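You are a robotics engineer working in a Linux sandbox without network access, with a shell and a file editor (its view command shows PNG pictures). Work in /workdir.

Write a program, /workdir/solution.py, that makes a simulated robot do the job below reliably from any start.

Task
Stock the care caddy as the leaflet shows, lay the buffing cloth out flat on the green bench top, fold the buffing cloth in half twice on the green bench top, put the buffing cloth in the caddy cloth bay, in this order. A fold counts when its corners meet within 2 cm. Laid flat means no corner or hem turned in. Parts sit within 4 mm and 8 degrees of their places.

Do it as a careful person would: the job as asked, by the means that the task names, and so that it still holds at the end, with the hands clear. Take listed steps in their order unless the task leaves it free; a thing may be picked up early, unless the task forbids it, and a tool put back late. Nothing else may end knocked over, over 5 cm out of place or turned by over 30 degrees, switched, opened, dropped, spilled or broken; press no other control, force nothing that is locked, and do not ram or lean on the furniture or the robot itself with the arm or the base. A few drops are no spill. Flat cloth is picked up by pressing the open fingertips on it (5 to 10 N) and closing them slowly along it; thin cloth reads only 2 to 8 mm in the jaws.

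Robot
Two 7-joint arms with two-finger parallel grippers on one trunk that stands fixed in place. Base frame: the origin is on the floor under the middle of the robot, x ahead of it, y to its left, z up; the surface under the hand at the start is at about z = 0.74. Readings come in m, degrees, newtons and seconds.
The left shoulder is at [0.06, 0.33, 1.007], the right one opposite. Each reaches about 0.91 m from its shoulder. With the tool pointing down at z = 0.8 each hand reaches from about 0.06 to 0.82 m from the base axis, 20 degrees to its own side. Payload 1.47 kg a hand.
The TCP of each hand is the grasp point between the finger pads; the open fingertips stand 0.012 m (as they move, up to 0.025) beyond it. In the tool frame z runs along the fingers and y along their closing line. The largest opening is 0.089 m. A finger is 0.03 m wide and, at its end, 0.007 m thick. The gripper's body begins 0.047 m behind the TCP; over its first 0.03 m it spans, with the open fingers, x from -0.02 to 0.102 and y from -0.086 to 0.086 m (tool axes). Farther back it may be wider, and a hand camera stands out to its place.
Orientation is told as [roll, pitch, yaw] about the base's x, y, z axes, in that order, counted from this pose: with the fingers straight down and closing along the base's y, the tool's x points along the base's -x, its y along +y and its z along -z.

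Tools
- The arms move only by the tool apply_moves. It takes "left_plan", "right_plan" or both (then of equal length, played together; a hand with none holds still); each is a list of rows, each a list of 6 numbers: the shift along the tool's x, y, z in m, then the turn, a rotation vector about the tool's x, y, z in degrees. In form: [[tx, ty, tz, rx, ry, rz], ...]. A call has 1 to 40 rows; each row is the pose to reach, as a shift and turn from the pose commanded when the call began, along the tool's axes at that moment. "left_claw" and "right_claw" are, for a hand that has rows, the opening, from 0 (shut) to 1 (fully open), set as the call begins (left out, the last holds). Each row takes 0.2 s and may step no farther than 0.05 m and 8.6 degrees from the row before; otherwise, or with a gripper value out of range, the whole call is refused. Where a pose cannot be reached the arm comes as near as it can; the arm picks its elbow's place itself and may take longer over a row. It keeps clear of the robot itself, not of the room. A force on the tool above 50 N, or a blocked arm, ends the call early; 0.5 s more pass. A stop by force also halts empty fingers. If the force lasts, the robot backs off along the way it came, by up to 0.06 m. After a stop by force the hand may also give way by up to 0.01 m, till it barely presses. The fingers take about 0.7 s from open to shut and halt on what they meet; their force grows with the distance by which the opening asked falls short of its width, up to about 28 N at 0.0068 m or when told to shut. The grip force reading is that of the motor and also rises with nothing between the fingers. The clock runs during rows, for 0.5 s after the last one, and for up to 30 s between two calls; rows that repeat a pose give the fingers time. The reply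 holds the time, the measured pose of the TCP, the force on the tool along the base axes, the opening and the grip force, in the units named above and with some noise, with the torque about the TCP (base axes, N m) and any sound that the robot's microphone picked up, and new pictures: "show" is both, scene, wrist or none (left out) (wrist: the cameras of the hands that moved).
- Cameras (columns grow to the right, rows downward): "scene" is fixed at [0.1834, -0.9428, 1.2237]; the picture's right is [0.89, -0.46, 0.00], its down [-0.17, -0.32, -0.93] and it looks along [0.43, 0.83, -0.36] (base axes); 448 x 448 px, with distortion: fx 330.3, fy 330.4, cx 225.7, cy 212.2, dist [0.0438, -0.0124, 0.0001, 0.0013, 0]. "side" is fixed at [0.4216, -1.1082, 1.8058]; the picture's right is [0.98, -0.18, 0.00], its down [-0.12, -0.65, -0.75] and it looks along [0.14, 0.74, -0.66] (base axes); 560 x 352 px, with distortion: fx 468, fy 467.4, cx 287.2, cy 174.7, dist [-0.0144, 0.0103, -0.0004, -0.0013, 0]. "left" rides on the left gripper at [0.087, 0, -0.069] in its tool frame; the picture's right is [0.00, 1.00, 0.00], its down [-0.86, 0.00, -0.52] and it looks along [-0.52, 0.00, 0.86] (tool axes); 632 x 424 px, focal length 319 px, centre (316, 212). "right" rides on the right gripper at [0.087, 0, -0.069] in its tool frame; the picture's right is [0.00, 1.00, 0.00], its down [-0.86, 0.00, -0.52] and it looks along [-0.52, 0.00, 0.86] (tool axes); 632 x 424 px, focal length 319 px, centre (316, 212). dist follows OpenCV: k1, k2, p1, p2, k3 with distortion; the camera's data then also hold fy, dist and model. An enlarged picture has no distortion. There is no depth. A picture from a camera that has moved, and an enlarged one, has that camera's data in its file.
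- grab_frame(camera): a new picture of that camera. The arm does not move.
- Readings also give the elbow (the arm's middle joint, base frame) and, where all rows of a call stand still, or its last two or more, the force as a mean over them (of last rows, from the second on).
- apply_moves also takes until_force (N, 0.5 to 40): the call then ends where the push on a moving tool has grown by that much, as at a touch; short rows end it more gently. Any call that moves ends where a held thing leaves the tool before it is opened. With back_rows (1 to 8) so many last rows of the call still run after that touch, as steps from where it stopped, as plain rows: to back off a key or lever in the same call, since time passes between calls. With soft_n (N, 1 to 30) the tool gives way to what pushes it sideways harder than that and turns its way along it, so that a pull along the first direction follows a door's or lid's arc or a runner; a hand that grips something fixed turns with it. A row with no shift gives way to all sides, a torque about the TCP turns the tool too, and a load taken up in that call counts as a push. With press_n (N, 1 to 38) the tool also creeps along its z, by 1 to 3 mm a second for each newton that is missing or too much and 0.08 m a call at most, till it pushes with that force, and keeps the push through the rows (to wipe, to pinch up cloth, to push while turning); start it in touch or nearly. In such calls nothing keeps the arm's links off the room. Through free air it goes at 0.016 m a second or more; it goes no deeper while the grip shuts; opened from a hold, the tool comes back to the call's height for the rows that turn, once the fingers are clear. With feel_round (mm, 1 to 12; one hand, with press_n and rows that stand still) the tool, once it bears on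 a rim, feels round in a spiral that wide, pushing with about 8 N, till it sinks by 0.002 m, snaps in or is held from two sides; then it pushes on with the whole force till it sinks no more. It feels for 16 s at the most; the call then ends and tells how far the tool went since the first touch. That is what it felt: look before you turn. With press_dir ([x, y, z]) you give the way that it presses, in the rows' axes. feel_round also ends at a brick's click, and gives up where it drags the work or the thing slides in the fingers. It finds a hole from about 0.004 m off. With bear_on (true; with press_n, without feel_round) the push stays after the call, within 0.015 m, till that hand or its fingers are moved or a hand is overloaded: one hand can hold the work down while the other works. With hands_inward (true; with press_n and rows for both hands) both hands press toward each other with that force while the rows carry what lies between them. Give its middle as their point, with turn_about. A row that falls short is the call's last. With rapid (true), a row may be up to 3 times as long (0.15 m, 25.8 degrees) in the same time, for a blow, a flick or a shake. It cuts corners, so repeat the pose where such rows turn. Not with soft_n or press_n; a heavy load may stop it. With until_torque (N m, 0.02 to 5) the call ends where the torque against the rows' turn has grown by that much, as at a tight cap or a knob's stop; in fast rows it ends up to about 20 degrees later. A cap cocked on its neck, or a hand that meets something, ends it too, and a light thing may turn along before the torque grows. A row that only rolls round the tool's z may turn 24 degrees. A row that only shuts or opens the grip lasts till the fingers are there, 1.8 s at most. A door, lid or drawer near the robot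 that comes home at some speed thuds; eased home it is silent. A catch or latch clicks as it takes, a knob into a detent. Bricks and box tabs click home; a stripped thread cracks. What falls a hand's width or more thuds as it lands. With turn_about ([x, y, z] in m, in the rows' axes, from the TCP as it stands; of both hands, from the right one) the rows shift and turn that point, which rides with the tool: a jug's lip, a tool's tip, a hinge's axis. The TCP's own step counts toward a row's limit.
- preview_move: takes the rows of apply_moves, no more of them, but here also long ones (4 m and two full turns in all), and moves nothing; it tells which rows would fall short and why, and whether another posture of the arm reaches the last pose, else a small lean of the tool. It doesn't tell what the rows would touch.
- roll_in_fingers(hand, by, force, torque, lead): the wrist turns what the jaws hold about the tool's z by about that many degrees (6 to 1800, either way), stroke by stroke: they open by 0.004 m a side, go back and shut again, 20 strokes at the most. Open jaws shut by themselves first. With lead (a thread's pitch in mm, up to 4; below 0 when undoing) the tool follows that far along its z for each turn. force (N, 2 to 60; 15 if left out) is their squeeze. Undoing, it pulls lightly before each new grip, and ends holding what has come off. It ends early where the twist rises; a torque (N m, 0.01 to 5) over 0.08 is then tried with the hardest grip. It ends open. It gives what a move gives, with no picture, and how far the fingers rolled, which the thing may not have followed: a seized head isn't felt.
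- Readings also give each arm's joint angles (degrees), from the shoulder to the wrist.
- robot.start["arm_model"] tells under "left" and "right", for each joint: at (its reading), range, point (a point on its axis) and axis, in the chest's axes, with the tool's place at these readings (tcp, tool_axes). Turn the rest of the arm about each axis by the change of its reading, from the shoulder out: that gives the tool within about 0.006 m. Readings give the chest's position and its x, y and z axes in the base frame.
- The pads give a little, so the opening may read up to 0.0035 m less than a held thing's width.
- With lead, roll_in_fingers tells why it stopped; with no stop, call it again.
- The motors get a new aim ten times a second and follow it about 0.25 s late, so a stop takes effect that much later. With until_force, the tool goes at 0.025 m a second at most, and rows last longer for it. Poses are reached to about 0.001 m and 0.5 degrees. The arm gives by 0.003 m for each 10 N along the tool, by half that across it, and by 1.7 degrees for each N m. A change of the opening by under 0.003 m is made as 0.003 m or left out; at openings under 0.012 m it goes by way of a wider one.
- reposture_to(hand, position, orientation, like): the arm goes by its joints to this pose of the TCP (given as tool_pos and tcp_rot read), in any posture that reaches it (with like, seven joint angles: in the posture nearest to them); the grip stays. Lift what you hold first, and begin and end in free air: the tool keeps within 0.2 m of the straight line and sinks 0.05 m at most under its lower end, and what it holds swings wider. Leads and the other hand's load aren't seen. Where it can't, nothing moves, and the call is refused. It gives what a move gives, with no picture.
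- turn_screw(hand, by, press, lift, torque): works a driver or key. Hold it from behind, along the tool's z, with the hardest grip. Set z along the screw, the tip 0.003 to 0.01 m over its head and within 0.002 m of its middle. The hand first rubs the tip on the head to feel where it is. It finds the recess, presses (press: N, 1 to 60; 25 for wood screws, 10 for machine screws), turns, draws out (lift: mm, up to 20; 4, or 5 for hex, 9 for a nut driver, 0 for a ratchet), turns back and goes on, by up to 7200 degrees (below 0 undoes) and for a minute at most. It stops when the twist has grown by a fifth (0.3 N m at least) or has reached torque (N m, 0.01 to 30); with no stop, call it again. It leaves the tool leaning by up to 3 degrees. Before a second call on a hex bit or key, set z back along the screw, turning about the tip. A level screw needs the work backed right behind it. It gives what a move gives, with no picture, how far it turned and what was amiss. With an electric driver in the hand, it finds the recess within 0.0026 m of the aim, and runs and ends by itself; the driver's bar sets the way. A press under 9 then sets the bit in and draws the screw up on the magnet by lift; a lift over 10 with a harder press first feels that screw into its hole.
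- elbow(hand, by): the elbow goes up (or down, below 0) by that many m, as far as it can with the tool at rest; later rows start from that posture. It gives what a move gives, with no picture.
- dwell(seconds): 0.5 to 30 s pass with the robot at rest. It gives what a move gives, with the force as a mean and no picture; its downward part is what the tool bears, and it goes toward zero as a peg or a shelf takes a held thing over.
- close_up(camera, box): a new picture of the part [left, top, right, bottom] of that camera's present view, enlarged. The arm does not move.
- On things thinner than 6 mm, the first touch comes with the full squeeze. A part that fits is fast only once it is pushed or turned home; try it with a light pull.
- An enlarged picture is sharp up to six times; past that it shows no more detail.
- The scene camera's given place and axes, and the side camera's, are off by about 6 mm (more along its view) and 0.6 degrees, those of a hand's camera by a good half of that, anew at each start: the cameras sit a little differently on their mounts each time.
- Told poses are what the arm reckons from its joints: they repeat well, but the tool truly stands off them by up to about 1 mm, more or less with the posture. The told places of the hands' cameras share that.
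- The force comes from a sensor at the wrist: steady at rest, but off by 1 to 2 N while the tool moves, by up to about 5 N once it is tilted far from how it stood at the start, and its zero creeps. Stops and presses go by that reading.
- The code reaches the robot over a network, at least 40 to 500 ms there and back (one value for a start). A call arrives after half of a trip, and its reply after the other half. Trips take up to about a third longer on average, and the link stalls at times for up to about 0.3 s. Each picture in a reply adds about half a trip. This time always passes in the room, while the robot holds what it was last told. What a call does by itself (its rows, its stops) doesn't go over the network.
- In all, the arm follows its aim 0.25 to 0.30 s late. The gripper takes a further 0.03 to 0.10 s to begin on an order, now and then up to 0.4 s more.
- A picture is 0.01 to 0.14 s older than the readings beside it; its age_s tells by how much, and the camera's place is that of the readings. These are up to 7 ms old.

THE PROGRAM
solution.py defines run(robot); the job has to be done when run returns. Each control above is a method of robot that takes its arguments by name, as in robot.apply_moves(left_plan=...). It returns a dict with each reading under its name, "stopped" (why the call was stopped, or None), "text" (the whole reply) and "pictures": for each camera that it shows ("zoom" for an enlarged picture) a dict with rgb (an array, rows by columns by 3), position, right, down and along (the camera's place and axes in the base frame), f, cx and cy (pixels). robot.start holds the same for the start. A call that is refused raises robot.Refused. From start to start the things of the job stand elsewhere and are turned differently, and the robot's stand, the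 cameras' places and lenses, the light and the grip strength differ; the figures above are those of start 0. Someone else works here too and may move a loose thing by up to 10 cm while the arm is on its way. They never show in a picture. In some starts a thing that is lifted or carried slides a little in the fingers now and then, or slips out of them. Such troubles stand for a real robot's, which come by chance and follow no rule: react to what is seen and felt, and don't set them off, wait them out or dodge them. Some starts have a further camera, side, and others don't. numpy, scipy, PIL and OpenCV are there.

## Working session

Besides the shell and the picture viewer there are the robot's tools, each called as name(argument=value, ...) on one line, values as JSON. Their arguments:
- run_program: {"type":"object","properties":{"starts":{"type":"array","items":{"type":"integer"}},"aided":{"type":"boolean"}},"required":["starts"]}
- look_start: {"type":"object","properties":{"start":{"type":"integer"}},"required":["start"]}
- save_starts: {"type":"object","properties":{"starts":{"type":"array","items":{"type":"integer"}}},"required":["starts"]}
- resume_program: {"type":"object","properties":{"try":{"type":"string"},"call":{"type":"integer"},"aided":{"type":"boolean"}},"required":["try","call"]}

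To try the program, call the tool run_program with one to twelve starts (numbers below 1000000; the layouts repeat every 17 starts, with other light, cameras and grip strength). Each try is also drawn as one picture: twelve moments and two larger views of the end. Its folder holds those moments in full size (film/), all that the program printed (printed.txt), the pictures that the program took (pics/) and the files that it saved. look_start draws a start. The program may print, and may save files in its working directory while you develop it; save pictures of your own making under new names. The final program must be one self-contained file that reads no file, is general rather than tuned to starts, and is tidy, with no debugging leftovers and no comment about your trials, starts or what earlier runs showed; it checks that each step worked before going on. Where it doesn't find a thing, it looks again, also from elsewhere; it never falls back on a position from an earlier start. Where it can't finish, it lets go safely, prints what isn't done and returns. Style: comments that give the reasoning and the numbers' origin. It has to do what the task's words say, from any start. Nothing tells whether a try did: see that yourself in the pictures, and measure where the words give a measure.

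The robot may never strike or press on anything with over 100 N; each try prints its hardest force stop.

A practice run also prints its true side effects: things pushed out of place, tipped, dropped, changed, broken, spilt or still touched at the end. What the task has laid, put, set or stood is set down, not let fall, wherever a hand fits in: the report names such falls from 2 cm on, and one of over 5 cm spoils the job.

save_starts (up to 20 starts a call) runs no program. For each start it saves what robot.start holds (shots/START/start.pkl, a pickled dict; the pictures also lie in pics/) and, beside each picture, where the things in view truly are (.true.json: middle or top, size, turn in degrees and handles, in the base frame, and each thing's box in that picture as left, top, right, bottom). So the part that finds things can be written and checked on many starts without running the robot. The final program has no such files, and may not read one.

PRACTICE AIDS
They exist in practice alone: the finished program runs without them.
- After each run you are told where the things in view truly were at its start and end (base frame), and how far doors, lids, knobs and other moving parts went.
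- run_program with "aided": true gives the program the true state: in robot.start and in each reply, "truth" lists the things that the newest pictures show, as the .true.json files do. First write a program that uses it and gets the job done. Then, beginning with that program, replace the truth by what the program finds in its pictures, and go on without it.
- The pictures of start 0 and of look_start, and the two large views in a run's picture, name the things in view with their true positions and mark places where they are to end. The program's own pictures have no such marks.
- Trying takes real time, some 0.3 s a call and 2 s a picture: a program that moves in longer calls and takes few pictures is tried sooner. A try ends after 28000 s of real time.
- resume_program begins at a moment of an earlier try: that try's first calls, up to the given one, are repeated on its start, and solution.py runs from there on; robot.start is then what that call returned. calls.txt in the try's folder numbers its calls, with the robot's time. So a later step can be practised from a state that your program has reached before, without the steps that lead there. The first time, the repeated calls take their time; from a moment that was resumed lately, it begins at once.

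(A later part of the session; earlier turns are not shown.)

```bash
cd /workdir && sed -n 451,900p dev/g_cloth.py; cat dev/h_run.py
```

```text
        off = min(np.abs(sides - np.roll(sizes, shift)).max() for shift in (0, 1))
        skew = abs(np.linalg.norm(corners[0] - corners[2]) - np.linalg.norm(corners[1] - corners[3]))
        if folds == 2 and self.in_bay(outline):     # the bite at its fold leaves a hump, which draws that side in
            return outline.whole and 0.1 < sides.min() and sides.max() < SIDE / 2 + 0.016 and stray < 0.025
        return outline.whole and stray < (0.011, 0.016, 0.016)[folds] and off < (0.01, 0.014, 0.014)[folds] and skew < 0.02

    def loose_corners(self, outline):
        """The corners of the folded cloth's outline at which its own corners lie: those away from the folds."""
        corners = outline.quadrangle()[0]
        return corners[np.argsort(corners @ sum(self.spines[:self.folds]))[:3 - self.folds]]

    def stacked(self, outline):
        """Whether all four layers reach into the loose corner, which no picture from above can
        tell. The fingertips are pressed on its last 0.014 m either way, and then farther in."""
        corners, (corner,) = outline.quadrangle()[0], self.loose_corners(outline)
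        sides = sorted(corners - corner, key=np.linalg.norm)[1:3]
        ways = sorted(itertools.permutations(map(unit, sides)), key=lambda ways: abs(ways[0][0]))
        for inset, (along, across) in itertools.product((-0.001, 0.003, 0.007, 0.012), ways):       # a wall may be near
            point = at(corner + max(inset, 0.007) * along + inset * across, self.bench.caddy.height(outline.centre))
            plan = self.plan_for_one([point, point + 0.045 * along + 0.055 * across], bearing(along), openings=(0.0, 0.0))
            if plan is not None:
                edge, within = self.feel(plan)
                self.debug("felt", [], (edge * 10, within * 10))
                return edge > within - 0.00045      # under that push a layer is about 1 mm thick
        return True

    def tips(self, outline):
        """The outline's tips. Where a fold ends it may look like a corner, so what is known counts for more."""
        tips = outline.tips()
        for tip in tips if len(self.known) else ():
            tip.merit = 1.0 if np.linalg.norm((self.known - tip.point)[:, :2], axis=1).min() < 0.025 else 0.1 * tip.merit
        return tips

    # -- finding two corners of a hem -----------------------------------------------------
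    def trails(self, hand):
        """Ways for the fingertips to trail the hanging cloth across the bench, the best first."""
        high, head = BENCH + self.DRAWN + 0.02, at((max(self.near + 0.19, 0.5), self.right + 0.315), BENCH + 0.016)
        tail = at((max(self.near + 0.08, 0.42), self.right - 0.035), high)
        if hand == "right":
            return [[at(self.middle + (0, 0.1, 0), high), at(tail + (0.05, 0.05, 0), head[2])]]
        return [[tail, head - (0.06, 0, 0)]]

    def draw_out(self, outline):
        """One hand lifts the cloth by what looks most like a corner, and trails it across the bench.
        The left one keeps its hold then; the right one only brings it within the other's reach."""
        def rating(tip):
            tries = sum(np.linalg.norm(tip.point - point) < 0.02 for point in self.spent)
            return tip.merit + 3 * np.linalg.norm(tip.point - outline.centre) - 1.5 * tries

        places = [(tip.point, bearing(tip.inward), tip.merit) for tip in sorted(self.tips(outline), key=rating, reverse=True)]
        for hand in HANDS:
            self.bench.park(OTHER[hand])
            for (place, inward, merit), trail, askew in itertools.product(places[:5] + [(outline.centre, 0, 0)],
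                                                                          self.trails(hand), (0, 45, -45, 90)):
                point = outline.bite(place, inward + askew, self.BITE)
                if point is None:
                    continue
                point[2] = self.bench.caddy.height(point)
                points = [point, at(point, BENCH + 0.2)] + trail
                routes = [self.route(hand, points, inward + askew + side, wrap(170 - inward - askew - side)) for side in (90, -90)]
                plan = self.plan({hand: sorted(filter(None, routes), key=lambda path: round(path[1][1][2, 2], 1))})
                if plan is None:
                    continue
                self.debug("trail", [], place, (askew / 1e3, merit, len(trail) / 1e3))
                self.spent.append(place)
                if self.pinch(*plan, self.LIGHT):
                    self.way, self.cornered = unit(at(trail[-1] - trail[0], 0)), [hand] * bool(merit > 0.5)
                    self.joins, self.opened = 0, False
                    self.moved(at(trail[-1] - 0.19 * self.way, BENCH))
                    self.carry(part_of(plan[0], 2, None), step=0.04)
                    self.debug("trailed", [hand])
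                    if hand == "right":
                        self.set_down()
                return
        raise Failed("no hand can get at the cloth")

    def take_second(self, outline):
        """One hand holds the cloth, which has trailed behind it. What trailed farthest is one of its own corners,
        and lies smooth: the other hand takes that, and both lay it down. Hung from any point and such a corner,
        the cloth lands as a triangle. Its apex is the corner next to that one, so the second time they have a hem."""
        (keeper,), taker, self.joins = self.holding, OTHER[self.holding[0]], self.joins + 1
        held = at(self.fingertip(keeper), outline.z)
        tips = sorted((tip for tip in outline.tips() if np.linalg.norm(tip.point - held) > 0.165),
                      key=lambda tip: (tip.point - held) @ self.way - 0.08 * tip.merit)
        self.debug("drawn", [keeper], *[(tip.merit, np.linalg.norm(tip.point - held), (held - tip.point) @ self.way) for tip in tips[:4]])
        for tip in tips[:2] if self.held() and outline.area < 0.64 * SIDE ** 2 and self.joins < 6 else ():
            tries = sum(np.linalg.norm(tip.point - point) < 0.03 for point in self.spent)
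            plan = tries < 2 and (held - tip.point) @ self.way > 0.09 and self.join_plan(outline, tip)
            if plan:
                paths, joints = plan
                self.debug("join", [], tip.point, (tip.merit,))
                self.spent.append(tip.point)
                self.carry({keeper: paths[keeper][1:2]})
                self.rig.swing_elbow(keeper, joints[keeper])
                if self.pinch({taker: paths[taker]}, joints, self.LIGHT, thickest=1.0 if tries else self.SINGLE):
                    self.cornered.append(taker)
                    self.stretch_and_lay(paths)
                return
        self.bench.park(taker)
        if self.rest and self.held():
            self.unroll(self.rest)
        self.set_down()

    def join_plan(self, outline, tip):
        """A plan for the free hand to take that tip, and for both to lay the cloth; or None."""
        rig, (keeper,), taker = self.rig, self.holding, OTHER[self.holding[0]]
        held, yaw = at(self.fingertip(keeper), BENCH + 0.012), bearing(-rig.pose(keeper)[1][:, 0])
        line = bearing(tip.point - held) + 180 * (keeper == "right")        # from the left hand to the right one
        if self.rest and np.linalg.norm(tip.point - held) < 0.3:
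            twist, courses = self.twist(tip, line), self.courses(heading(0))
            closings = [self.closing(tip, line, askew) + twist for askew in (0, 45)]
        else:
            # The half of the triangle that hangs nearer to the robot will lie on top. The pleat is made along its hem.
            twist, end = 0, np.clip(self.near + 0.21, 0.53, 0.65)
            courses = [(self.edge, end - back, 0.18) for back in (0, 0.03)]       # 0.18 m of a triangle hang
            courses += [(max(end - back - 0.22, self.near - 0.02), end - back) for back in (0, 0.03)]
            closings = [line + by * (1 if taker == "right" else -1) for by in (-45, 0, 90)]
        pinches = [(outline.bite(tip.point, closing, self.BITE), closing) for closing in closings]
        pinches = sorted((p for p in pinches if p[0] is not None), key=lambda p: max(np.linalg.norm(p[0] - tip.point), 0.052))
        for (pinch, closing), least in itertools.product(pinches, (0, 10)):
            lean = {"partner": line + 180 * (taker == "right") + twist, "least": least} if least else {}
            if not self.plan({keeper: [[rig.pose(keeper)] * 2], taker: self.routes(taker, [at(pinch, BENCH)], closing, **lean)}):
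                continue
            ends, turned = {keeper: held, taker: at(pinch, BENCH)}, wrap(-90 - line)
            for course in courses:
                points = self.lay_points([ends[hand] for hand in HANDS], *course)
                taking = self.routes(taker, points[taker], closing, turned - twist, **lean)
                keeping = (self.route(keeper, points[keeper], yaw, turned + by, (0.01, 0.02)) for by in (0, 35, -35))
                plan = taking and self.plan({keeper: [path[1:2] + path[1:] for path in keeping if path], taker: taking})
                if plan:
                    return plan
        return None

    # -- laying it out flat -----------------------------------------------------------
    def pairs(self, outline):
        """Pairs of tips that may be the ends of a hem, one for the left hand and one for the right; the likeliest first."""
        rated, mostly_open = [], outline.area > 0.6 * SIDE ** 2
        for a, b in itertools.permutations(self.tips(outline), 2):
            way, length = unit(b.point - a.point), np.linalg.norm(b.point - a.point)
            if way[1] > 0.15 or length < 0.16:
                continue
            angles = np.degrees(np.arccos(np.clip([a.inward @ way, -b.inward @ way], -1, 1)))
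            angles *= np.sign(cross2(way, np.array([a.inward, b.inward]))) * np.sign(cross2(way, outline.centre - a.point))
            across = cross2(way, outline.points - a.point[:2])
            beyond = min(across.max(), -across.min())       # a hem has all of the cloth on one side
            hem = np.exp(-(max(abs(length - 0.28) - 0.02, 0) / 0.03) ** 2 - (((angles - 45) / 40) ** 2).sum() - (beyond / 0.05) ** 2)
            merits = (0.1 + a.merit) * (0.1 + b.merit)
            if mostly_open:
                # Laid by its near hem, it is turned over, and what was tucked under
                # comes out. A side that lies straight and is short ends at a fold.
                merits *= (1 - 0.7 * unit((a.point + b.point) / 2 - outline.centre)[0]) * np.interp(length, (0.245, 0.275), (0.15, 1))
            tries = sum(np.linalg.norm(tip.point - point) < 0.03 for tip in (a, b) for point in self.spent)
            if hem > 0.01 if mostly_open else hem > 0.15 and max(a.merit, b.merit) > 0.5 and tries < 2:
                rated.append((merits * hem * 0.6 ** tries * (1 - 0.3 * way[1]), a, b))
        return [pair for _, *pair in sorted(rated, key=lambda r: -r[0])]

    def courses(self, way):
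        """Courses on which to lay the cloth along that way, the best first: the x at which it begins to
        come down, and the x at which the fingertips land. As far apart as what hangs, they land it taut."""
        courses = [(self.near + back, self.near + back + travel) for back, travel in ((0, 0.25), (0, 0.22), (0.02, 0.2), (0.03, 0.16))]
        if way[0] < 0:
            return [(end + 0.06, start + 0.08) for start, end in courses]
        return [(self.edge, self.near + 0.24), (self.edge, self.near + 0.21)] + courses

    def lay_points(self, pinches, start, end, hanging=HANGING):
        """Where the fingertips go that pinch at these points. Side by side they lift
        the cloth till it hangs free, and trail it on that course into its place."""
        left, right = pinches
        way, lap = np.sign(end - start), start < self.front
        stages = [(max(start, self.near), self.HANGING + 0.028)]
        stages += [(start, self.HANGING + 0.028), (start, hanging - 0.05)] if lap else [(start + 0.005 * way, self.HANGING + 0.01)]
        stages += [(end, max(self.HANGING - abs(end - start), 0) + 0.035), (end, 0.016), (end + 0.075 * way, 0.009)]
        span = np.linalg.norm(right - left) * heading(90)
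        y = self.right + 0.015 - max(span[1] - 0.26, 0) / 2
        stages = [np.array([x, y - self.aside * (x < end), BENCH + z]) for x, z in stages]
        shift = stages[0] + span / 2 - (left + right) / 2
        return {hand: [point, at(point + 0.25 * shift, BENCH + 0.12)] + [stage + side * span for stage in stages]
                for hand, point, side in zip(HANDS, pinches, (1, 0))}

    @staticmethod
    def twist(tip, line):
        """By how much the hem at an own corner runs off the line between the hands."""
        return (tip.merit > 0.3) * np.clip(wrap(bearing(tip.inward) - line - 45, 90), -30, 30)

    @staticmethod
    def closing(tip, line, askew):
        """The heading along which the fingers close at an end of a hem. Pleats that run along the hem
        let the cloth hang as a plain sheet; the more they are `askew` to it, the more they turn its sides in."""
        return line + np.copysign(90 - askew, wrap(bearing(tip.inward) - line, 180))

    def lay_plan(self, outline, tips, askew, course):
        """A plan for laying the cloth by these tips, or None."""
        line = bearing(tips[1].point - tips[0].point)
        twists = [self.twist(tip, line) for tip in tips]
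        closings = [self.closing(tip, line, askew) + twist for tip, twist in zip(tips, twists)]
        pinches = [outline.bite(tip.point, closing, self.BITE) for tip, closing in zip(tips, closings)]
        if any(point is None for point in pinches):
            return None
        points = self.lay_points([at(point, BENCH) for point in pinches], *course)
        close = np.linalg.norm(pinches[1] - pinches[0]) < 0.215 and askew == 0      # upright, the wrists need that much
        routes = {}
        for hand, closing, twist, partner in zip(HANDS[::-1], closings[::-1], twists[::-1], (line + 180, line)):
            lean = {"partner": partner + twist, "least": 10} if close else {}
            routes[hand] = self.routes(hand, points[hand], closing, wrap(-90 - line) - twist, **lean)
            if not routes[hand]:
                return None
        return self.plan(routes)

    def lay_out(self, outline):
        """Take a hem in both hands, draw it taut, and lay the cloth down. False if no hem shows or none is in reach."""
        for a, b in self.pairs(outline)[:5]:
            way = heading(180 * (cross2(b.point - a.point, outline.centre - a.point) < 0))
            for askew, course in itertools.product((0, 45), self.courses(way)):
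                plan = self.lay_plan(outline, (a, b), askew, course)
                if plan is not None:
                    self.debug("chose", [], a.point, b.point, (a.merit, b.merit), (askew / 1e3, way[0] / 1e3, abs(course[1] - course[0])))
                    self.spent += [a.point, b.point]
                    # Where it lies double, a light pinch may get the top layer alone, and the rest falls open.
< truncated lines 219-230 >
...aths["left"][3]
        self.moved(self.middle)
        self.way = heading(180 * (paths["right"][-1][0][0] < paths["right"][3][0][0]))

        def widened(by):
            return {"left": [(p + (0, by, 0), r) for p, r in paths["left"][3:]], "right": paths["right"][3:]}

        def possible(paths):
            return all(self.clear(pose, 0.02) for pose in paths["left"][-3:]) and rig.rehearse(paths, choices=4)

        self.carry(part_of(paths, 2, 4), step=0.03)
        most = min(1.3 * SIDE - (pos[1] - paths["right"][3][0][1]), 0.2)
        most = next((by for by in np.arange(most, 0, -0.02) if possible(widened(by))), 0.0)
        if most and self.held() and rig.prepare({"left": widened(most)["left"][:1]}):
            rig.go("left", pos + (0, most, 0), rot, step=0.005, until_force=2.0)
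        self.debug("stretched", HANDS)
        # Eased by 4 mm, the hem lands straight but not under strain.
        paths = widened(max(rig.pose("left")[0][1] - pos[1] - 0.004, 0))
        rig.prepare(paths)
        self.carry(part_of(paths, 0, -2), step=0.03)
        self.carry(part_of(paths, -2, -1))
        cornered = [hand for hand in self.cornered if self.PLEAT < rig.opening(hand) < self.SINGLE + 0.001]
        hem = len(cornered) == 2 and np.linalg.norm(self.fingertip("left") - self.fingertip("right")) < SIDE - 0.01
        self.cornered = [] if hem else cornered[-1:]
        self.rest = {hand: paths[hand] for hand in self.cornered}
        self.unroll({hand: paths[hand] for hand in HANDS if hand not in self.cornered})

    def shift(self, outline, leeway):
        """Slide the cloth into its place and square it up, under two fingertips set wide apart. False if it is there, give or take
        the leeway (twice that toward the open sides). Once folded, it is turned with its fold to the right, so that the hands can
        take it side by side, and its loose corners will lie away from the bottles."""
        centre, _, angle = cv2.minAreaRect(outline.points.astype(np.float32))
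        turned = wrap(self.variant("face", -90) - bearing(outline.side(self.spines[0])[1])) if self.folds else -wrap(angle, 90)
        off = np.array([outline.points.min(0) + SIDE / 2, outline.points.max(0) - SIDE / 2]) - self.middle[:2]
        if self.shifts > 2 or off[0].min() > -leeway and off[1].max() < 2 * leeway and (not self.folds or abs(turned) < 20):
            return False
        centre, opening = at(centre, BENCH), 0.07
        way = unit(self.middle - centre)
        # They stand ahead of its middle, so that most of it is pulled.
        for ahead, closing in itertools.product((0,) if self.folds else (0.06, 0), (90 - turned / 2, -turned / 2)):
            points = [centre + ahead * way, self.middle + turn(UP, np.radians(turned)) @ (ahead * way)]
            plan = self.plan_for_one(points, closing, turned, (opening, opening), turning=(1, 2))
            if plan is not None:
                (hand, (_, start, end)), = plan[0].items()
                self.debug("shift", [], self.middle - centre, (turned / 1e3,))
                self.spot, self.shifts = self.middle, self.shifts + 1
                self.spines = [turn(UP, np.radians(turned)) @ spine for spine in self.spines]
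                self.press_on(*plan, bite=opening, press=5)
                self.rig.go(hand, self.rig.pose(hand)[0] + end[0] - start[0], end[1], step=0.01, degrees=3, anyway=True, press_n=5)
                self.lift_off()
                return True
        return False

    def wipe(self, outline):
        """Wipe out what hems show turned in, two at once if both hands get there. One finger holds the cloth
        down; the other goes outward as the hand opens, meets the hem and pushes it over. That draws ridges
        out too. False if nothing shows but where it was wiped in vain, or if it was twice in a row."""
        vain = [places for places, area in self.wiped if outline.area < area + 0.015 * SIDE ** 2]
        flaps = [(point, way) for point, way in outline.flaps()
                 if len(vain) < 2 and all(np.linalg.norm(point - outline.middle - place) > 0.05 for place in sum(vain, []))]
        options = [dict(zip(HANDS, pair)) for pair in itertools.permutations(flaps[:4], 2) if pair[0][0][1] > pair[1][0][1] + 0.17]
        options += [{hand: flap} for flap in flaps for hand in HANDS[::-1]]
        for aside, strokes in itertools.product((0, 35, -35), options):
            if self.stroke({hand: (at(point, BENCH), way + aside) for hand, (point, way) in strokes.items()}):
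                self.wiped.append(([point - outline.middle for point, _ in strokes.values()], outline.area))
                return True
        return False

    # -- folding and putting away -------------------------------------------------------
    def fold(self, outline):
        """Both hands pinch up the cloth's middle line at its ends, so each corner hangs straight below a hand. They draw the
        halves up over the bench's edge, which combs them together, and trail them down. Then the fold faces away from the robot."""
        hanging, middles = self.HANGING / 2, outline.middles()
        high, end = hanging + 0.03, self.near + hanging + 0.015
        stages = [(self.edge, high), (self.edge, hanging - 0.04), (end, 0.035), (end, 0.016), (end + 0.045, 0.01)]
        lines = [pair for ends in (middles[0::2], middles[1::2]) for pair in (ends, ends[::-1])]
        for left, right in sorted(((a, b) for a, b in lines if (a - b)[1] > -0.05), key=lambda ends: (ends[1] - ends[0])[1]):
            line, half = unit(left - right), np.linalg.norm(left - right) / 2 - 0.017       # the fingers stand just within the sides
            # The half that will lie beneath is given a little more, which it takes up in the bend at the fingertips.
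            centre, turned = at((left + right) / 2 + 0.001 * np.cross(UP, line), BENCH), wrap(90 - bearing(line))
            course = [at((x, self.right + 0.02 + half - self.aside * (x < end)), BENCH + z) for x, z in stages]
            course = [centre, centre + high * UP, (centre + high * UP + course[0]) / 2] + course
            across = [line, line, unit(line + heading(90))] + [heading(90)] * len(stages)
            plan = self.plan({hand: self.routes(hand, [point + side * way for point, way in zip(course, across)], -turned, turned, turning=(2, 4))
                              for hand, side in zip(HANDS, (half, -half))})
            if plan is not None:
                self.debug("fold", [], (turned / 1e3,))
                # A pleat that props the jaws open has taken in more on one side.
                if self.pinch(*plan, self.PRESS, thickest=self.SINGLE + 0.001 if self.misses < 3 else 1.0):
                    self.spines = [heading(0)]
                    self.lay_fold(plan[0], course[-2])
                return True
        return False

    def fold_again(self, outline):
        """The strip is taken by its middle line too, and laid as in `fold`. The hands are so close that their wrists lean apart."""
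        hanging, tent = (SIDE - self.WIDE) / 2, self.variant("tent", 0.055)
        high, end = hanging + 0.03, self.near + hanging + 0.015
        # The fingers keep low over the edge: the stiff lower half would bulge forward, if they left it room.
        stages = [(self.edge, high), (self.edge, 0.026), (self.front, 0.016), (end - 0.03, 0.016), (end, 0.027), (end + 0.053, 0.025)]
        first = "left" if self.spines[0][1] > 0 else "right"
        ends = {first: outline.side(self.spines[0])[0], OTHER[first]: outline.side(-self.spines[0])[0]}
        line = unit(ends["left"] - ends["right"])
        # The leaning fingertips bear on the first fold with their corners. The half that will
        # lie beneath is given a little more, which it takes up in the bend at the fingertips.
        left, right = (ends[hand] - side * (0.007 if hand == first else self.variant("inset2", 0.055)) * line for hand, side in zip(HANDS, (1, -1)))
        centre, half = (left + right) / 2 + self.variant("bias2", 0.004) * np.cross(UP, line), np.linalg.norm(left - right) / 2
        course = [at((x, self.right + 0.03 + half - self.aside * (x < end - 0.03)), BENCH + z) for x, z in stages]
        course = [centre, centre + tent * UP, centre + high * UP] + course
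        across, turned = [line] * 3 + [heading(90)] * len(stages), wrap(90 - bearing(line))
        points = {hand: [point + side * way for point, way in zip(course, across)] for hand, side in zip(HANDS, (half, -half))}
        # The ridge slopes down to the open side, so the hand there stays low, and leans with it.
        points[OTHER[first]][:2] = [at(points[OTHER[first]][0], BENCH + self.variant("low", 0.016))] * 2
        slope = {first: 0, OTHER[first]: self.variant("slope", 10) * (np.arange(len(course) + 1) < 3)}
        for least in (20, 25, 30):
            plan = self.plan({hand: self.routes(hand, points[hand], -turned, turned, (self.WIDE, 0.02), partner - turned, least + slope[hand], (3, 4))
                              for hand, partner in zip(HANDS, (-90, 90))})
            if plan is not None:
                self.debug("again", [], (turned / 1e3, least / 1e3))
                if self.pinch_double(*plan, first):
                    self.spines = [heading(90 if first == "left" else -90), heading(0)]
                    self.lay_fold(part_of(plan[0], 1, None), course[-2])
                return True
        return False

    def lay_fold(self, paths, landing):
        self.folds += 1
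        self.moved(at(landing - (0.05, 0, 0), BENCH))
        self.carry(part_of(paths, 2, -2), step=0.03)
        self.carry(part_of(paths, -2, -1))
        self.unroll(paths, pat=True)

    def put_away(self, outline):
        """Take the folded cloth by a deep bite at the fold that faces the caddy. Hanging, the layers would
        fan out. So it is slid in line with the bay, and trailed in over the rim as low as it can be."""
        self.bench.check_caddy()
        rig, caddy, taken = self.rig, self.bench.caddy, self.variant("taken3", 0.066)
        way = heading(np.degrees(caddy.pose[2]) - 90)
        # It goes 6 mm to the far right of the bay's middle, which leaves room to feel the loose corner.
        aim = caddy.point(Caddy.BAY, Caddy.BAY_FLOOR) + 0.006 * (way + np.cross(UP, way))
        rim, end = at(aim - (Caddy.BAY_HALF + 0.006) * way, Caddy.TOP), aim + (SIDE / 4 - taken) * way
        # Beside the jaws the pleat droops by some 0.025 m, which has to clear the rim.
        course = [rim - 0.03 * way + 0.025 * UP, rim + 0.015 * way + 0.025 * UP, rim + 0.045 * way + 0.012 * UP,
                  end + 0.006 * way + 0.028 * UP, end + 0.02 * UP]
        for spine in sorted(self.spines, key=lambda spine: -spine @ way):
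            edge, out = outline.side(spine)
            point = self.scoop_point(edge, -out, taken)
            held = at(edge - taken * out, point[2] + 0.01)
            in_line = at(rim + min((held - rim) @ way, -0.1) * way, BENCH + 0.012)
            plan = self.plan_for_one([point, held, in_line] + course, bearing(out), wrap(bearing(way) - bearing(out)),
                                     (taken + self.BESIDE, 0.02), turning=(2, 3))
            if plan is not None:
                (hand, path), = plan[0].items()
                self.debug("away", [], edge, (len(plan[0].get("left", ())) / 1e3, bearing(out) / 1e3))
                if self.scoop(plan, {hand: -out}, taken, 4):
                    self.moved(aim)
                    self.spines = [turn(UP, np.radians(bearing(way) - bearing(out))) @ spine for spine in self.spines]
                    self.carry({hand: path[2:]})
                    self.debug("laid", self.holding)
                    # Leant back, the hand opens clear of the bottles, and the pleat's far side is free to spring out.
                    leant = turn(np.cross(way, UP), np.radians(self.variant("back", 28))) @ path[-1][1]
                    pos = fingertips(end + self.variant("hi", 0.02) * UP, leant)[0]
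                    rig.insist({hand: [(pos, leant)]}, step=0.01)
                    ahead = np.sign(leant[:, 1] @ way) * leant[:, 1]
                    rig.insist({hand: [(pos + 0.027 * ahead, leant)]}, step=0.03, grip=0.06, hold=2)
                    self.debug("opened", self.holding)
                    self.lift_off()
                return True
        return False

    def in_bay(self, outline):
        caddy = self.bench.caddy
        local = (np.c_[outline.points, np.zeros(len(outline.points))] - caddy.point(Caddy.BAY, 0)) @ turn(UP, caddy.pose[2])
        return np.abs(local).max() < Caddy.BAY_HALF + 0.002

    # -- the whole of it ----------------------------------------------------------------
    def advance(self, outline):
        """Make the move that this look calls for. True if none is left."""
        folds = self.folds or 0
        if self.holding:
            self.take_second(outline)
            return False
        if self.neat(outline, folds) and (folds < 2 or self.stacked(outline)):
            if folds == 2 and self.in_bay(outline):
                return True
            if folds < 2 and self.shift(outline, 0.022):
                return False
            self.folds, self.misses = folds, self.misses + 1
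            moved = self.misses < 5 and (self.fold, self.fold_again, self.put_away)[folds](outline)
        else:
            moved = (not folds and outline.area > (0.72 if self.opened else 0.85) * SIDE ** 2
                     and (self.shift(outline, 0.03 if outline.whole else 0.005) or self.wipe(outline)))
        if not moved:       # a fold that came out untidy, or lies out of reach, is opened and laid flat again
            if folds and outline.area < 1.15 * SIDE ** 2 / 2 ** folds:
                self.known = self.loose_corners(outline)
            self.folds = None
            if folds or not (self.lay_out(outline) or outline.area > 0.6 * SIDE ** 2 and self.shift(outline, 0.022)):
                self.draw_out(outline)
        return False

    def stow(self):
        for _ in range(self.variant("rounds", 150)):
            try:
                outline = self.look()
                self.debug("sides", [], outline)
                if self.advance(outline):
                    return
            except (Failed, self.rig.robot.Refused) as trouble:
                print(f"With the cloth: {trouble}.")
                self.set_down()
                self.bench.stand_back()
        self.set_down()
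        raise Failed("the cloth is not folded and in its bay")


# ---------------------------------------------------------------------------
# The job
# ---------------------------------------------------------------------------
def run(robot):
    bench = Bench(robot)
    try:
        bench.look_round()
        Stocker(bench).stock()
        Cloth(bench).stow()
    except (Failed, robot.Refused) as trouble:
        print(f"Not done: {trouble}.")
    for hand in HANDS:
        bench.park(hand)
```

```bash
cd /workdir && sed -n 664,684p dev/g_cloth.py; cat dev/d_bench.py
```

```text
                plan = self.lay_plan(outline, (a, b), askew, course)
                if plan is not None:
                    self.debug("chose", [], a.point, b.point, (a.merit, b.merit), (askew / 1e3, way[0] / 1e3, abs(course[1] - course[0])))
                    self.spent += [a.point, b.point]
                    # Where it lies double, a light pinch may get the top layer alone, and the rest falls open.
                    opened = outline.area > 0.6 * SIDE ** 2
                    if self.pinch(*plan, self.PRESS if opened else self.LIGHT):
                        self.opened, self.joins = opened, 0
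                        self.cornered = [hand for merit, hand in sorted(zip((a.merit, b.merit), HANDS)) if merit > 0.5 and not opened]
                        self.stretch_and_lay(plan[0])
                    return True
        return False

    def stretch_and_lay(self, paths):
        """Lift the cloth; the left hand draws it taut, as far as the wall lets it; then both lay it
        down. Unless they have a hem between them, a hand that has a corner keeps its hold."""
        rig, (pos, rot) = self.rig, paths["left"][3]
        self.moved(self.middle)
        self.way = heading(180 * (paths["right"][-1][0][0] < paths["right"][3][0][0]))

        def widened(by):


# ---------------------------------------------------------------------------
# What is known of the room, and getting about in it
# ---------------------------------------------------------------------------
HOVER = 0.90        # TCP height at which the fingertips clear the tallest bottle by 0.02 m


class Bench:
    """Looks round, keeps track of the things, and takes the hands from place to place."""

    def __init__(self, robot):
        self.rig = Rig(robot)
        self.steps = leaflet_steps()
        self.parts = sum(self.steps, [])
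        self.caddy = self.leaflet = self.front = self.heap = None
        self.views = [hand_view(self.rig, hand, robot.start) for hand in HANDS]
        self.map_room()

    # -- the room ---------------------------------------------------------------
    def map_room(self):
        """The bench's edges, the leaflet and the caddy, from the pictures so far."""
        front, left = green_edges(self.views)
        self.front = self.front if front is None else front
        if left is not None:
            self.rig.wall_y = left - 0.012      # the edge is good to that much
        self.leaflet = Leaflet.find(self.views)
        self.rig.obstacles = [] if self.leaflet is None else Leaflet.blocks(self.leaflet)
        self.caddy = self.caddy or Caddy.find(self.views)

    def get_ready(self):
        """The hands start with joint 7 near its end, where the elbows would swing out. The left elbow has
        to pass the upright to get to its place; with the hand high and well out, that swings it least."""
        rig = self.rig
        rig.play({"left": [(at((0.48, rig.pose("left")[0][1]), 1.07), attitude(150))],
                  "right": [(rig.pose("right")[0], attitude(-120))]})
        for hand in HANDS:
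            rig.swing_elbow(hand)

    def look_round(self):
        """Get the arms ready, find the caddy and measure the cameras' mounts on it."""
        rig = self.rig
        self.get_ready()
        if rig.wall_y is None:
            self.views.append(self.look_from("left", [(rig.pose("left")[0], attitude(90))]))
            self.map_room()
        self.park("left")
        for spot in ((0.55, -0.15), (0.55, 0.1), (0.5, -0.4)):
            if self.caddy is None:
                self.views.append(self.overview("right", spot, 0.42))
                self.map_room()
        if self.caddy is None:
            raise Failed("the caddy is not to be seen")
        self.calibrate()
        self.views.append(self.overview("right", self.caddy.point((-0.10, 0.06), BENCH), 0.42))
        self.map_room()
        for part in self.parts:
            best = 0.0
            for view in self.views[::-1]:
                pose, value = part.find(view, self.mask(view, part), self.floor()) if best < 0.6 else (None, 0)
                if pose is not None and value > best:
                    part.pose, best = pose, value

    def calibrate(self):
        """Pockets leave 1 mm of play and the camera's place is told to 3.5 mm only.
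        Seen from three sides, the caddy's edges give both its pose and that error."""
        centre = self.caddy.point((0, -0.08), HOVER + 0.01)
        azimuth = bearing(centre - self.rig.chain["right"].shoulder)
        views = [self.look_from("right", [self.leant("right", centre - back * heading(yaw), attitude(yaw))
                                          for back in (0.0, 0.03, -0.03, 0.06)])
                 for yaw in azimuth + np.array([290, 180, 70])]
        self.caddy = Caddy.find(views, self.caddy.pose[:2])
        if self.caddy is None:
            raise Failed("the caddy is not to be seen")
        self.caddy.fit(views)
        self.rig.mount["right"] = self.caddy.fit(views, mount=np.zeros(6))
        self.views[HANDS.index("right")].seat(self.rig.mount["right"])
        self.views += views

    # -- getting about ----------------------------------------------------------
    def leant(self, hand, pos, rot):
        """The pose, with the fingers leant outward (or, close by, inward) as
        far as the arm's reach needs; or None."""
        outward = at(pos - self.rig.chain[hand].shoulder, 0)
        for lean in np.radians([0, 10, 20, 30]) * np.sign(np.linalg.norm(outward) - 0.45):
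            pose = pos, turn(np.cross(unit(outward), UP), lean) @ rot
            if self.rig.fits(hand, [pose]):
                return pose
        return None

    def travel(self, hand, pose, **options):
        """Go to a pose above the things on the bench; if the straight way is barred,
        by way of a point where the arm and the wrist are in the middle of their ranges."""
        rig, shoulder = self.rig, self.rig.chain[hand].shoulder
        pos, rot = rig.pose(hand)
        # Toward the middle of its reach an arm always has more room.
        ease = unit(at(pos - shoulder, 0)) * np.sign(0.5 - np.linalg.norm((pos - shoulder)[:2]))
        if pos[2] < HOVER - 0.05:
            rig.insist({hand: [self.leant(hand, at(pos, HOVER), rot) or (at(pos, HOVER), rot)]},
                       {hand: [(at(pos + 0.08 * ease, HOVER), rot)]})

        def via(end, height):
            azimuth = bearing(end[0] - shoulder)
            point = at(shoulder + 0.42 * heading(azimuth), max(end[0][2], height))
            point[1] = min(point[1], (rig.wall_y or 1) - 0.2)
            return point, attitude(azimuth + 180)

        for _ in range(3):
            usual = rig.swing_elbow(hand, tolerance=25 if hand == "right" else 60)
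            start = rig.pose(hand)
            paths = [[pose]] + [[via(end, height) for end in ends] + [pose]
                                for height in (0.98, 1.12) for ends in ([pose], [start], [start, pose])]
            path = next((path for path in paths if usual and rig.prepare({hand: path})), None)
            if path is not None or not rig.fits(hand, [pose]):
                break
            # It is boxed in at the edge of its range.
            print("   BOXED", hand)
            middle = via(start, 1.1)[0], attitude(bearing(-start[1][:, 0]))
            rig.insist({hand: [between(start, middle, 0.5, 0)[:2]]}, {hand: [(start[0] + 0.08 * ease, start[1])]},
                       step=0.015, degrees=4)
        reply = rig.play({hand: path or [pose]}, **options)
        if reply["stopped"] or np.linalg.norm(rig.pose(hand)[0] - pose[0]) > 0.01:
            raise Failed(f"the {hand} hand did not get to {np.round(pose[0], 3)}")

    def park(self, hand):
        """Out of the other hand's way and sight."""
        y = min(0.48, (self.rig.wall_y or 0.45) - 0.11) if hand == "left" else -0.42
        pos = np.array([0.38, y, 1.0])
        if np.linalg.norm(self.rig.pose(hand)[0] - pos) > 0.02:
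            self.travel(hand, (pos, attitude(180)), grip=0.03)
            self.rig.swing_elbow(hand, tolerance=30)

    def stand_back(self):
        """Park both hands. Either may be in the other's way at first."""
        for hand in ("right", "left") * 2:
            with contextlib.suppress(Failed, self.rig.robot.Refused):
                self.park(hand)

    def look_from(self, hand, poses):
        """A picture from the first of these poses that the arm can take."""
        for pose in poses:
            if pose is not None and self.rig.fits(hand, [pose]):
                self.travel(hand, pose, hold=1)
                return hand_view(self.rig, hand)
        raise Failed(f"the {hand} hand cannot get its camera there")

    def overview(self, hand, spot, height, yaws=(180, 150, 210, 120, 240), lean=18):
        """A picture from `height` above the bench, nearly straight down on the spot."""
        poses = []
        for back in (0.0, 0.05, 0.1, 0.15):
            for yaw in yaws:
                rot = attitude(yaw, lean, yaw + 180)
                eye = at(spot, BENCH + height) - (back, 0, 0)
                poses.append((eye - rot @ CAMERA_AT, rot))
        return self.look_from(hand, poses)

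    # -- the things -------------------------------------------------------------
    def floor(self, near=None, radius=0.0):
        """Points 4 mm apart where a loose part can be: on the bench, on the caddy or in its bay."""
        points = level_grid(*REACHED, 0.004, BENCH).reshape(-1, 3)
        if near is not None:
            points = points[np.linalg.norm(points[:, :2] - near[:2], axis=1) < radius]
        # The bench goes on 0.02 m in front of its green top.
        keep = ((points[:, 0] > (self.front or 0) - 0.015) & (points[:, 1] < (self.rig.wall_y or 1))
                & (np.abs(points[:, 1] - self.caddy.pose[1] - 0.1) < 0.5))
        for block in self.rig.obstacles:
            keep &= block.distance(points) > 0.006
        points[:, 2] = self.caddy.height(points)
        return points[keep]

    def mask(self, view, but=None):
        """The picture without the leaflet, and without the parts that stand in front of `but`."""
        def away(part):
            return np.inf if part is None or part.pose is None else np.linalg.norm((part.pose[0] - view.pos)[:2])

        bodies = [block.points() for block in self.rig.obstacles]
        if but is not None and but.shape.main == "grey" and self.front is not None:
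            # The room's floor, seen past the bench's front, is grey too.
            bodies.append(level_grid((self.front - 0.62, -1), (self.front, 1), 0.04, BENCH).reshape(-1, 3))
        for part in self.parts:
            if away(part) < away(but):
                bodies += part.shape.bodies(*part.pose)
        return view.without(bodies, margin=2)

    def note_parts(self, view, parts, fallen=False):
        """Update these parts' poses from a picture; gives those that it shows."""
        shown = []
        for part in parts:
            mask, found = self.mask(view, part), (None, 0)
            if part.pose is not None:
                middle = part.block().centre
                found = part.find(view, mask, self.floor(middle, 0.012), not part.upright())
            if found[0] is None:
                found = max((part.find(view, mask, self.floor(), f) for f in {False, fallen}), key=lambda r: r[1])
            if found[0] is not None:
                part.pose, part.sure, part.askew = *found, False
                shown.append(part)
        return shown

    def hunt(self, part, last=None):
        """Look for a part, standing or fallen, from one place after another."""
        last = last if part.pose is None else part.pose[0]
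        part.pose, guesses = None, []
        spots = [self.caddy.point(xy, BENCH) for xy in ((-0.15, -0.08), (-0.1, 0.25), (0.05, -0.15))]
        for yaws in ((180, 150, 210), (100, 120, 80), (270, 250, 290)):
            for spot in ([] if last is None else [last + 0.09 * heading(yaws[0] + 180)]) + spots:
                try:
                    view = self.overview("right", spot, 0.34, yaws, lean=8)
                except Failed:
                    continue
                self.note_parts(view, [p for p in self.parts if p is not part and not p.seated])
                if self.note_parts(view, [part], fallen=True):
                    return self.look_closer(part)
                guesses += [part.find(view, self.mask(view, part), self.floor(), fallen, 0.12) for fallen in (False, True)]
        # Leaning on something, it fits no stance well; but it shows best in the same place from several sides.
        guesses = [(value, pose, part.shape.block(*pose).centre) for pose, value in guesses if pose is not None]
        support = [value + sum(v for v, _, other in guesses if np.linalg.norm((other - centre)[:2]) < 0.025) for value, _, centre in guesses]
        if max(support, default=0) < 0.9:
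            raise Failed(f"the {part.name} is not to be seen")
        part.pose, part.askew = guesses[np.argmax(support)][1], True

    def look_closer(self, part):
        """From above, a part that stands may look much like one that lies, and one on the caddy like one
        beside it. A close picture from another side settles that."""
        middle = part.block().centre
        with contextlib.suppress(Failed):
            view = self.look_from("right", [self.leant("right", at(middle, HOVER + 0.015), attitude(yaw)) for yaw in (230, 130, 180)])
            pose, _ = max((part.find(view, self.mask(view, part), self.floor(middle, 0.05), fallen) for fallen in (False, True)),
                          key=lambda found: found[1])
            part.pose = part.pose if pose is None else pose

    def top(self, but):
        """The height of the highest thing other than that part."""
        return max([Caddy.TOP] + [part.levels()[1] for part in self.parts if part is not but and part.pose is not None])

    def clearance(self, points, poses, but=None):
        """The least distance of these points, taken to each of the poses, from the
        other things. The caddy and the bench count 0.01 m more: nothing there tips over."""
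        points = np.vstack([pos + points @ rot.T for pos, rot in poses])
        blocks = self.rig.obstacles + [p.block() for p in self.parts if p is not but and p.pose is not None]
        firm = min(self.caddy.distance(points).min(), points[:, 2].min() - BENCH)
        return min([block.distance(points).min() for block in blocks] + [firm + 0.01 * (firm > 0.001)])

    def free_spots(self, part):
        """A few places on the green top, near the part, that are well clear of everything else."""
        points = level_grid((self.front + 0.05, self.caddy.pose[1] - 0.2),
                            (self.caddy.pose[0] + 0.05, self.caddy.pose[1] + 0.35), 0.02, BENCH).reshape(-1, 3)
        blocks = self.rig.obstacles + [p.block() for p in self.parts if p is not part and p.pose is not None]
        room = np.min([block.distance(points) for block in blocks + [self.caddy]], 0)
        merit = np.minimum(room, 0.07) - 0.1 * np.linalg.norm(points - part.pose[0], axis=1)
        spots = []
        for point in points[np.argsort(-merit)]:
            if len(spots) < 4 and all(np.linalg.norm(point - spot) > 0.05 for spot in spots):
                spots.append(point)
        return spots

    def recheck_caddy(self, view):
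        """Fit the caddy's pose afresh to a close picture. False, with the caddy
        found anew, if it is not where it was."""
        filled, mask = [p.key for p in self.parts if p.seated], self.mask(view)
        fresh = Caddy(self.caddy.pose)
        fresh.fit([view], [mask], filled)
        if fresh.misfit > 0.6:
            fresh = Caddy.find([view], self.caddy.pose[:2]) or fresh
            fresh.fit([view], [mask], filled)
        moved = np.linalg.norm((fresh.pose - self.caddy.pose) * (1, 1, 0.1))
        self.misfit = fresh.misfit
        if fresh.misfit < 0.6:
            self.caddy = fresh
            for part in self.parts:
                part.pose = part.seat(fresh) if part.seated else part.pose
        return moved < 0.004 or fresh.misfit > 0.6

    def check_caddy(self):
        """Look whether someone has moved the caddy; if so, look again where it is now."""
        self.park("left")
        for _ in range(3):
            if self.recheck_caddy(self.overview("right", self.caddy.point((0, 0), BENCH), 0.38)):
                return

    def shows_seated(self, view, part):
        """Whether the part's edges above the rim are where they are when it stands in its pocket."""
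        seat, mask = part.seat(self.caddy), self.mask(view, part)
        pose, agreed = part.refine(view, mask, seat, 0.004, part.depth + 0.001)
        likeness = part.shape.likeness(view, pose[0][None], pose[1], mask, part.depth + 0.001)[0]
        print('     seat',part.key,(pose[0]-seat[0])*1e3,round(agreed,2),round(likeness,2))
        return agreed > 0.4 and likeness > 0.2 and np.linalg.norm(pose[0] - seat[0]) < 0.0025
```

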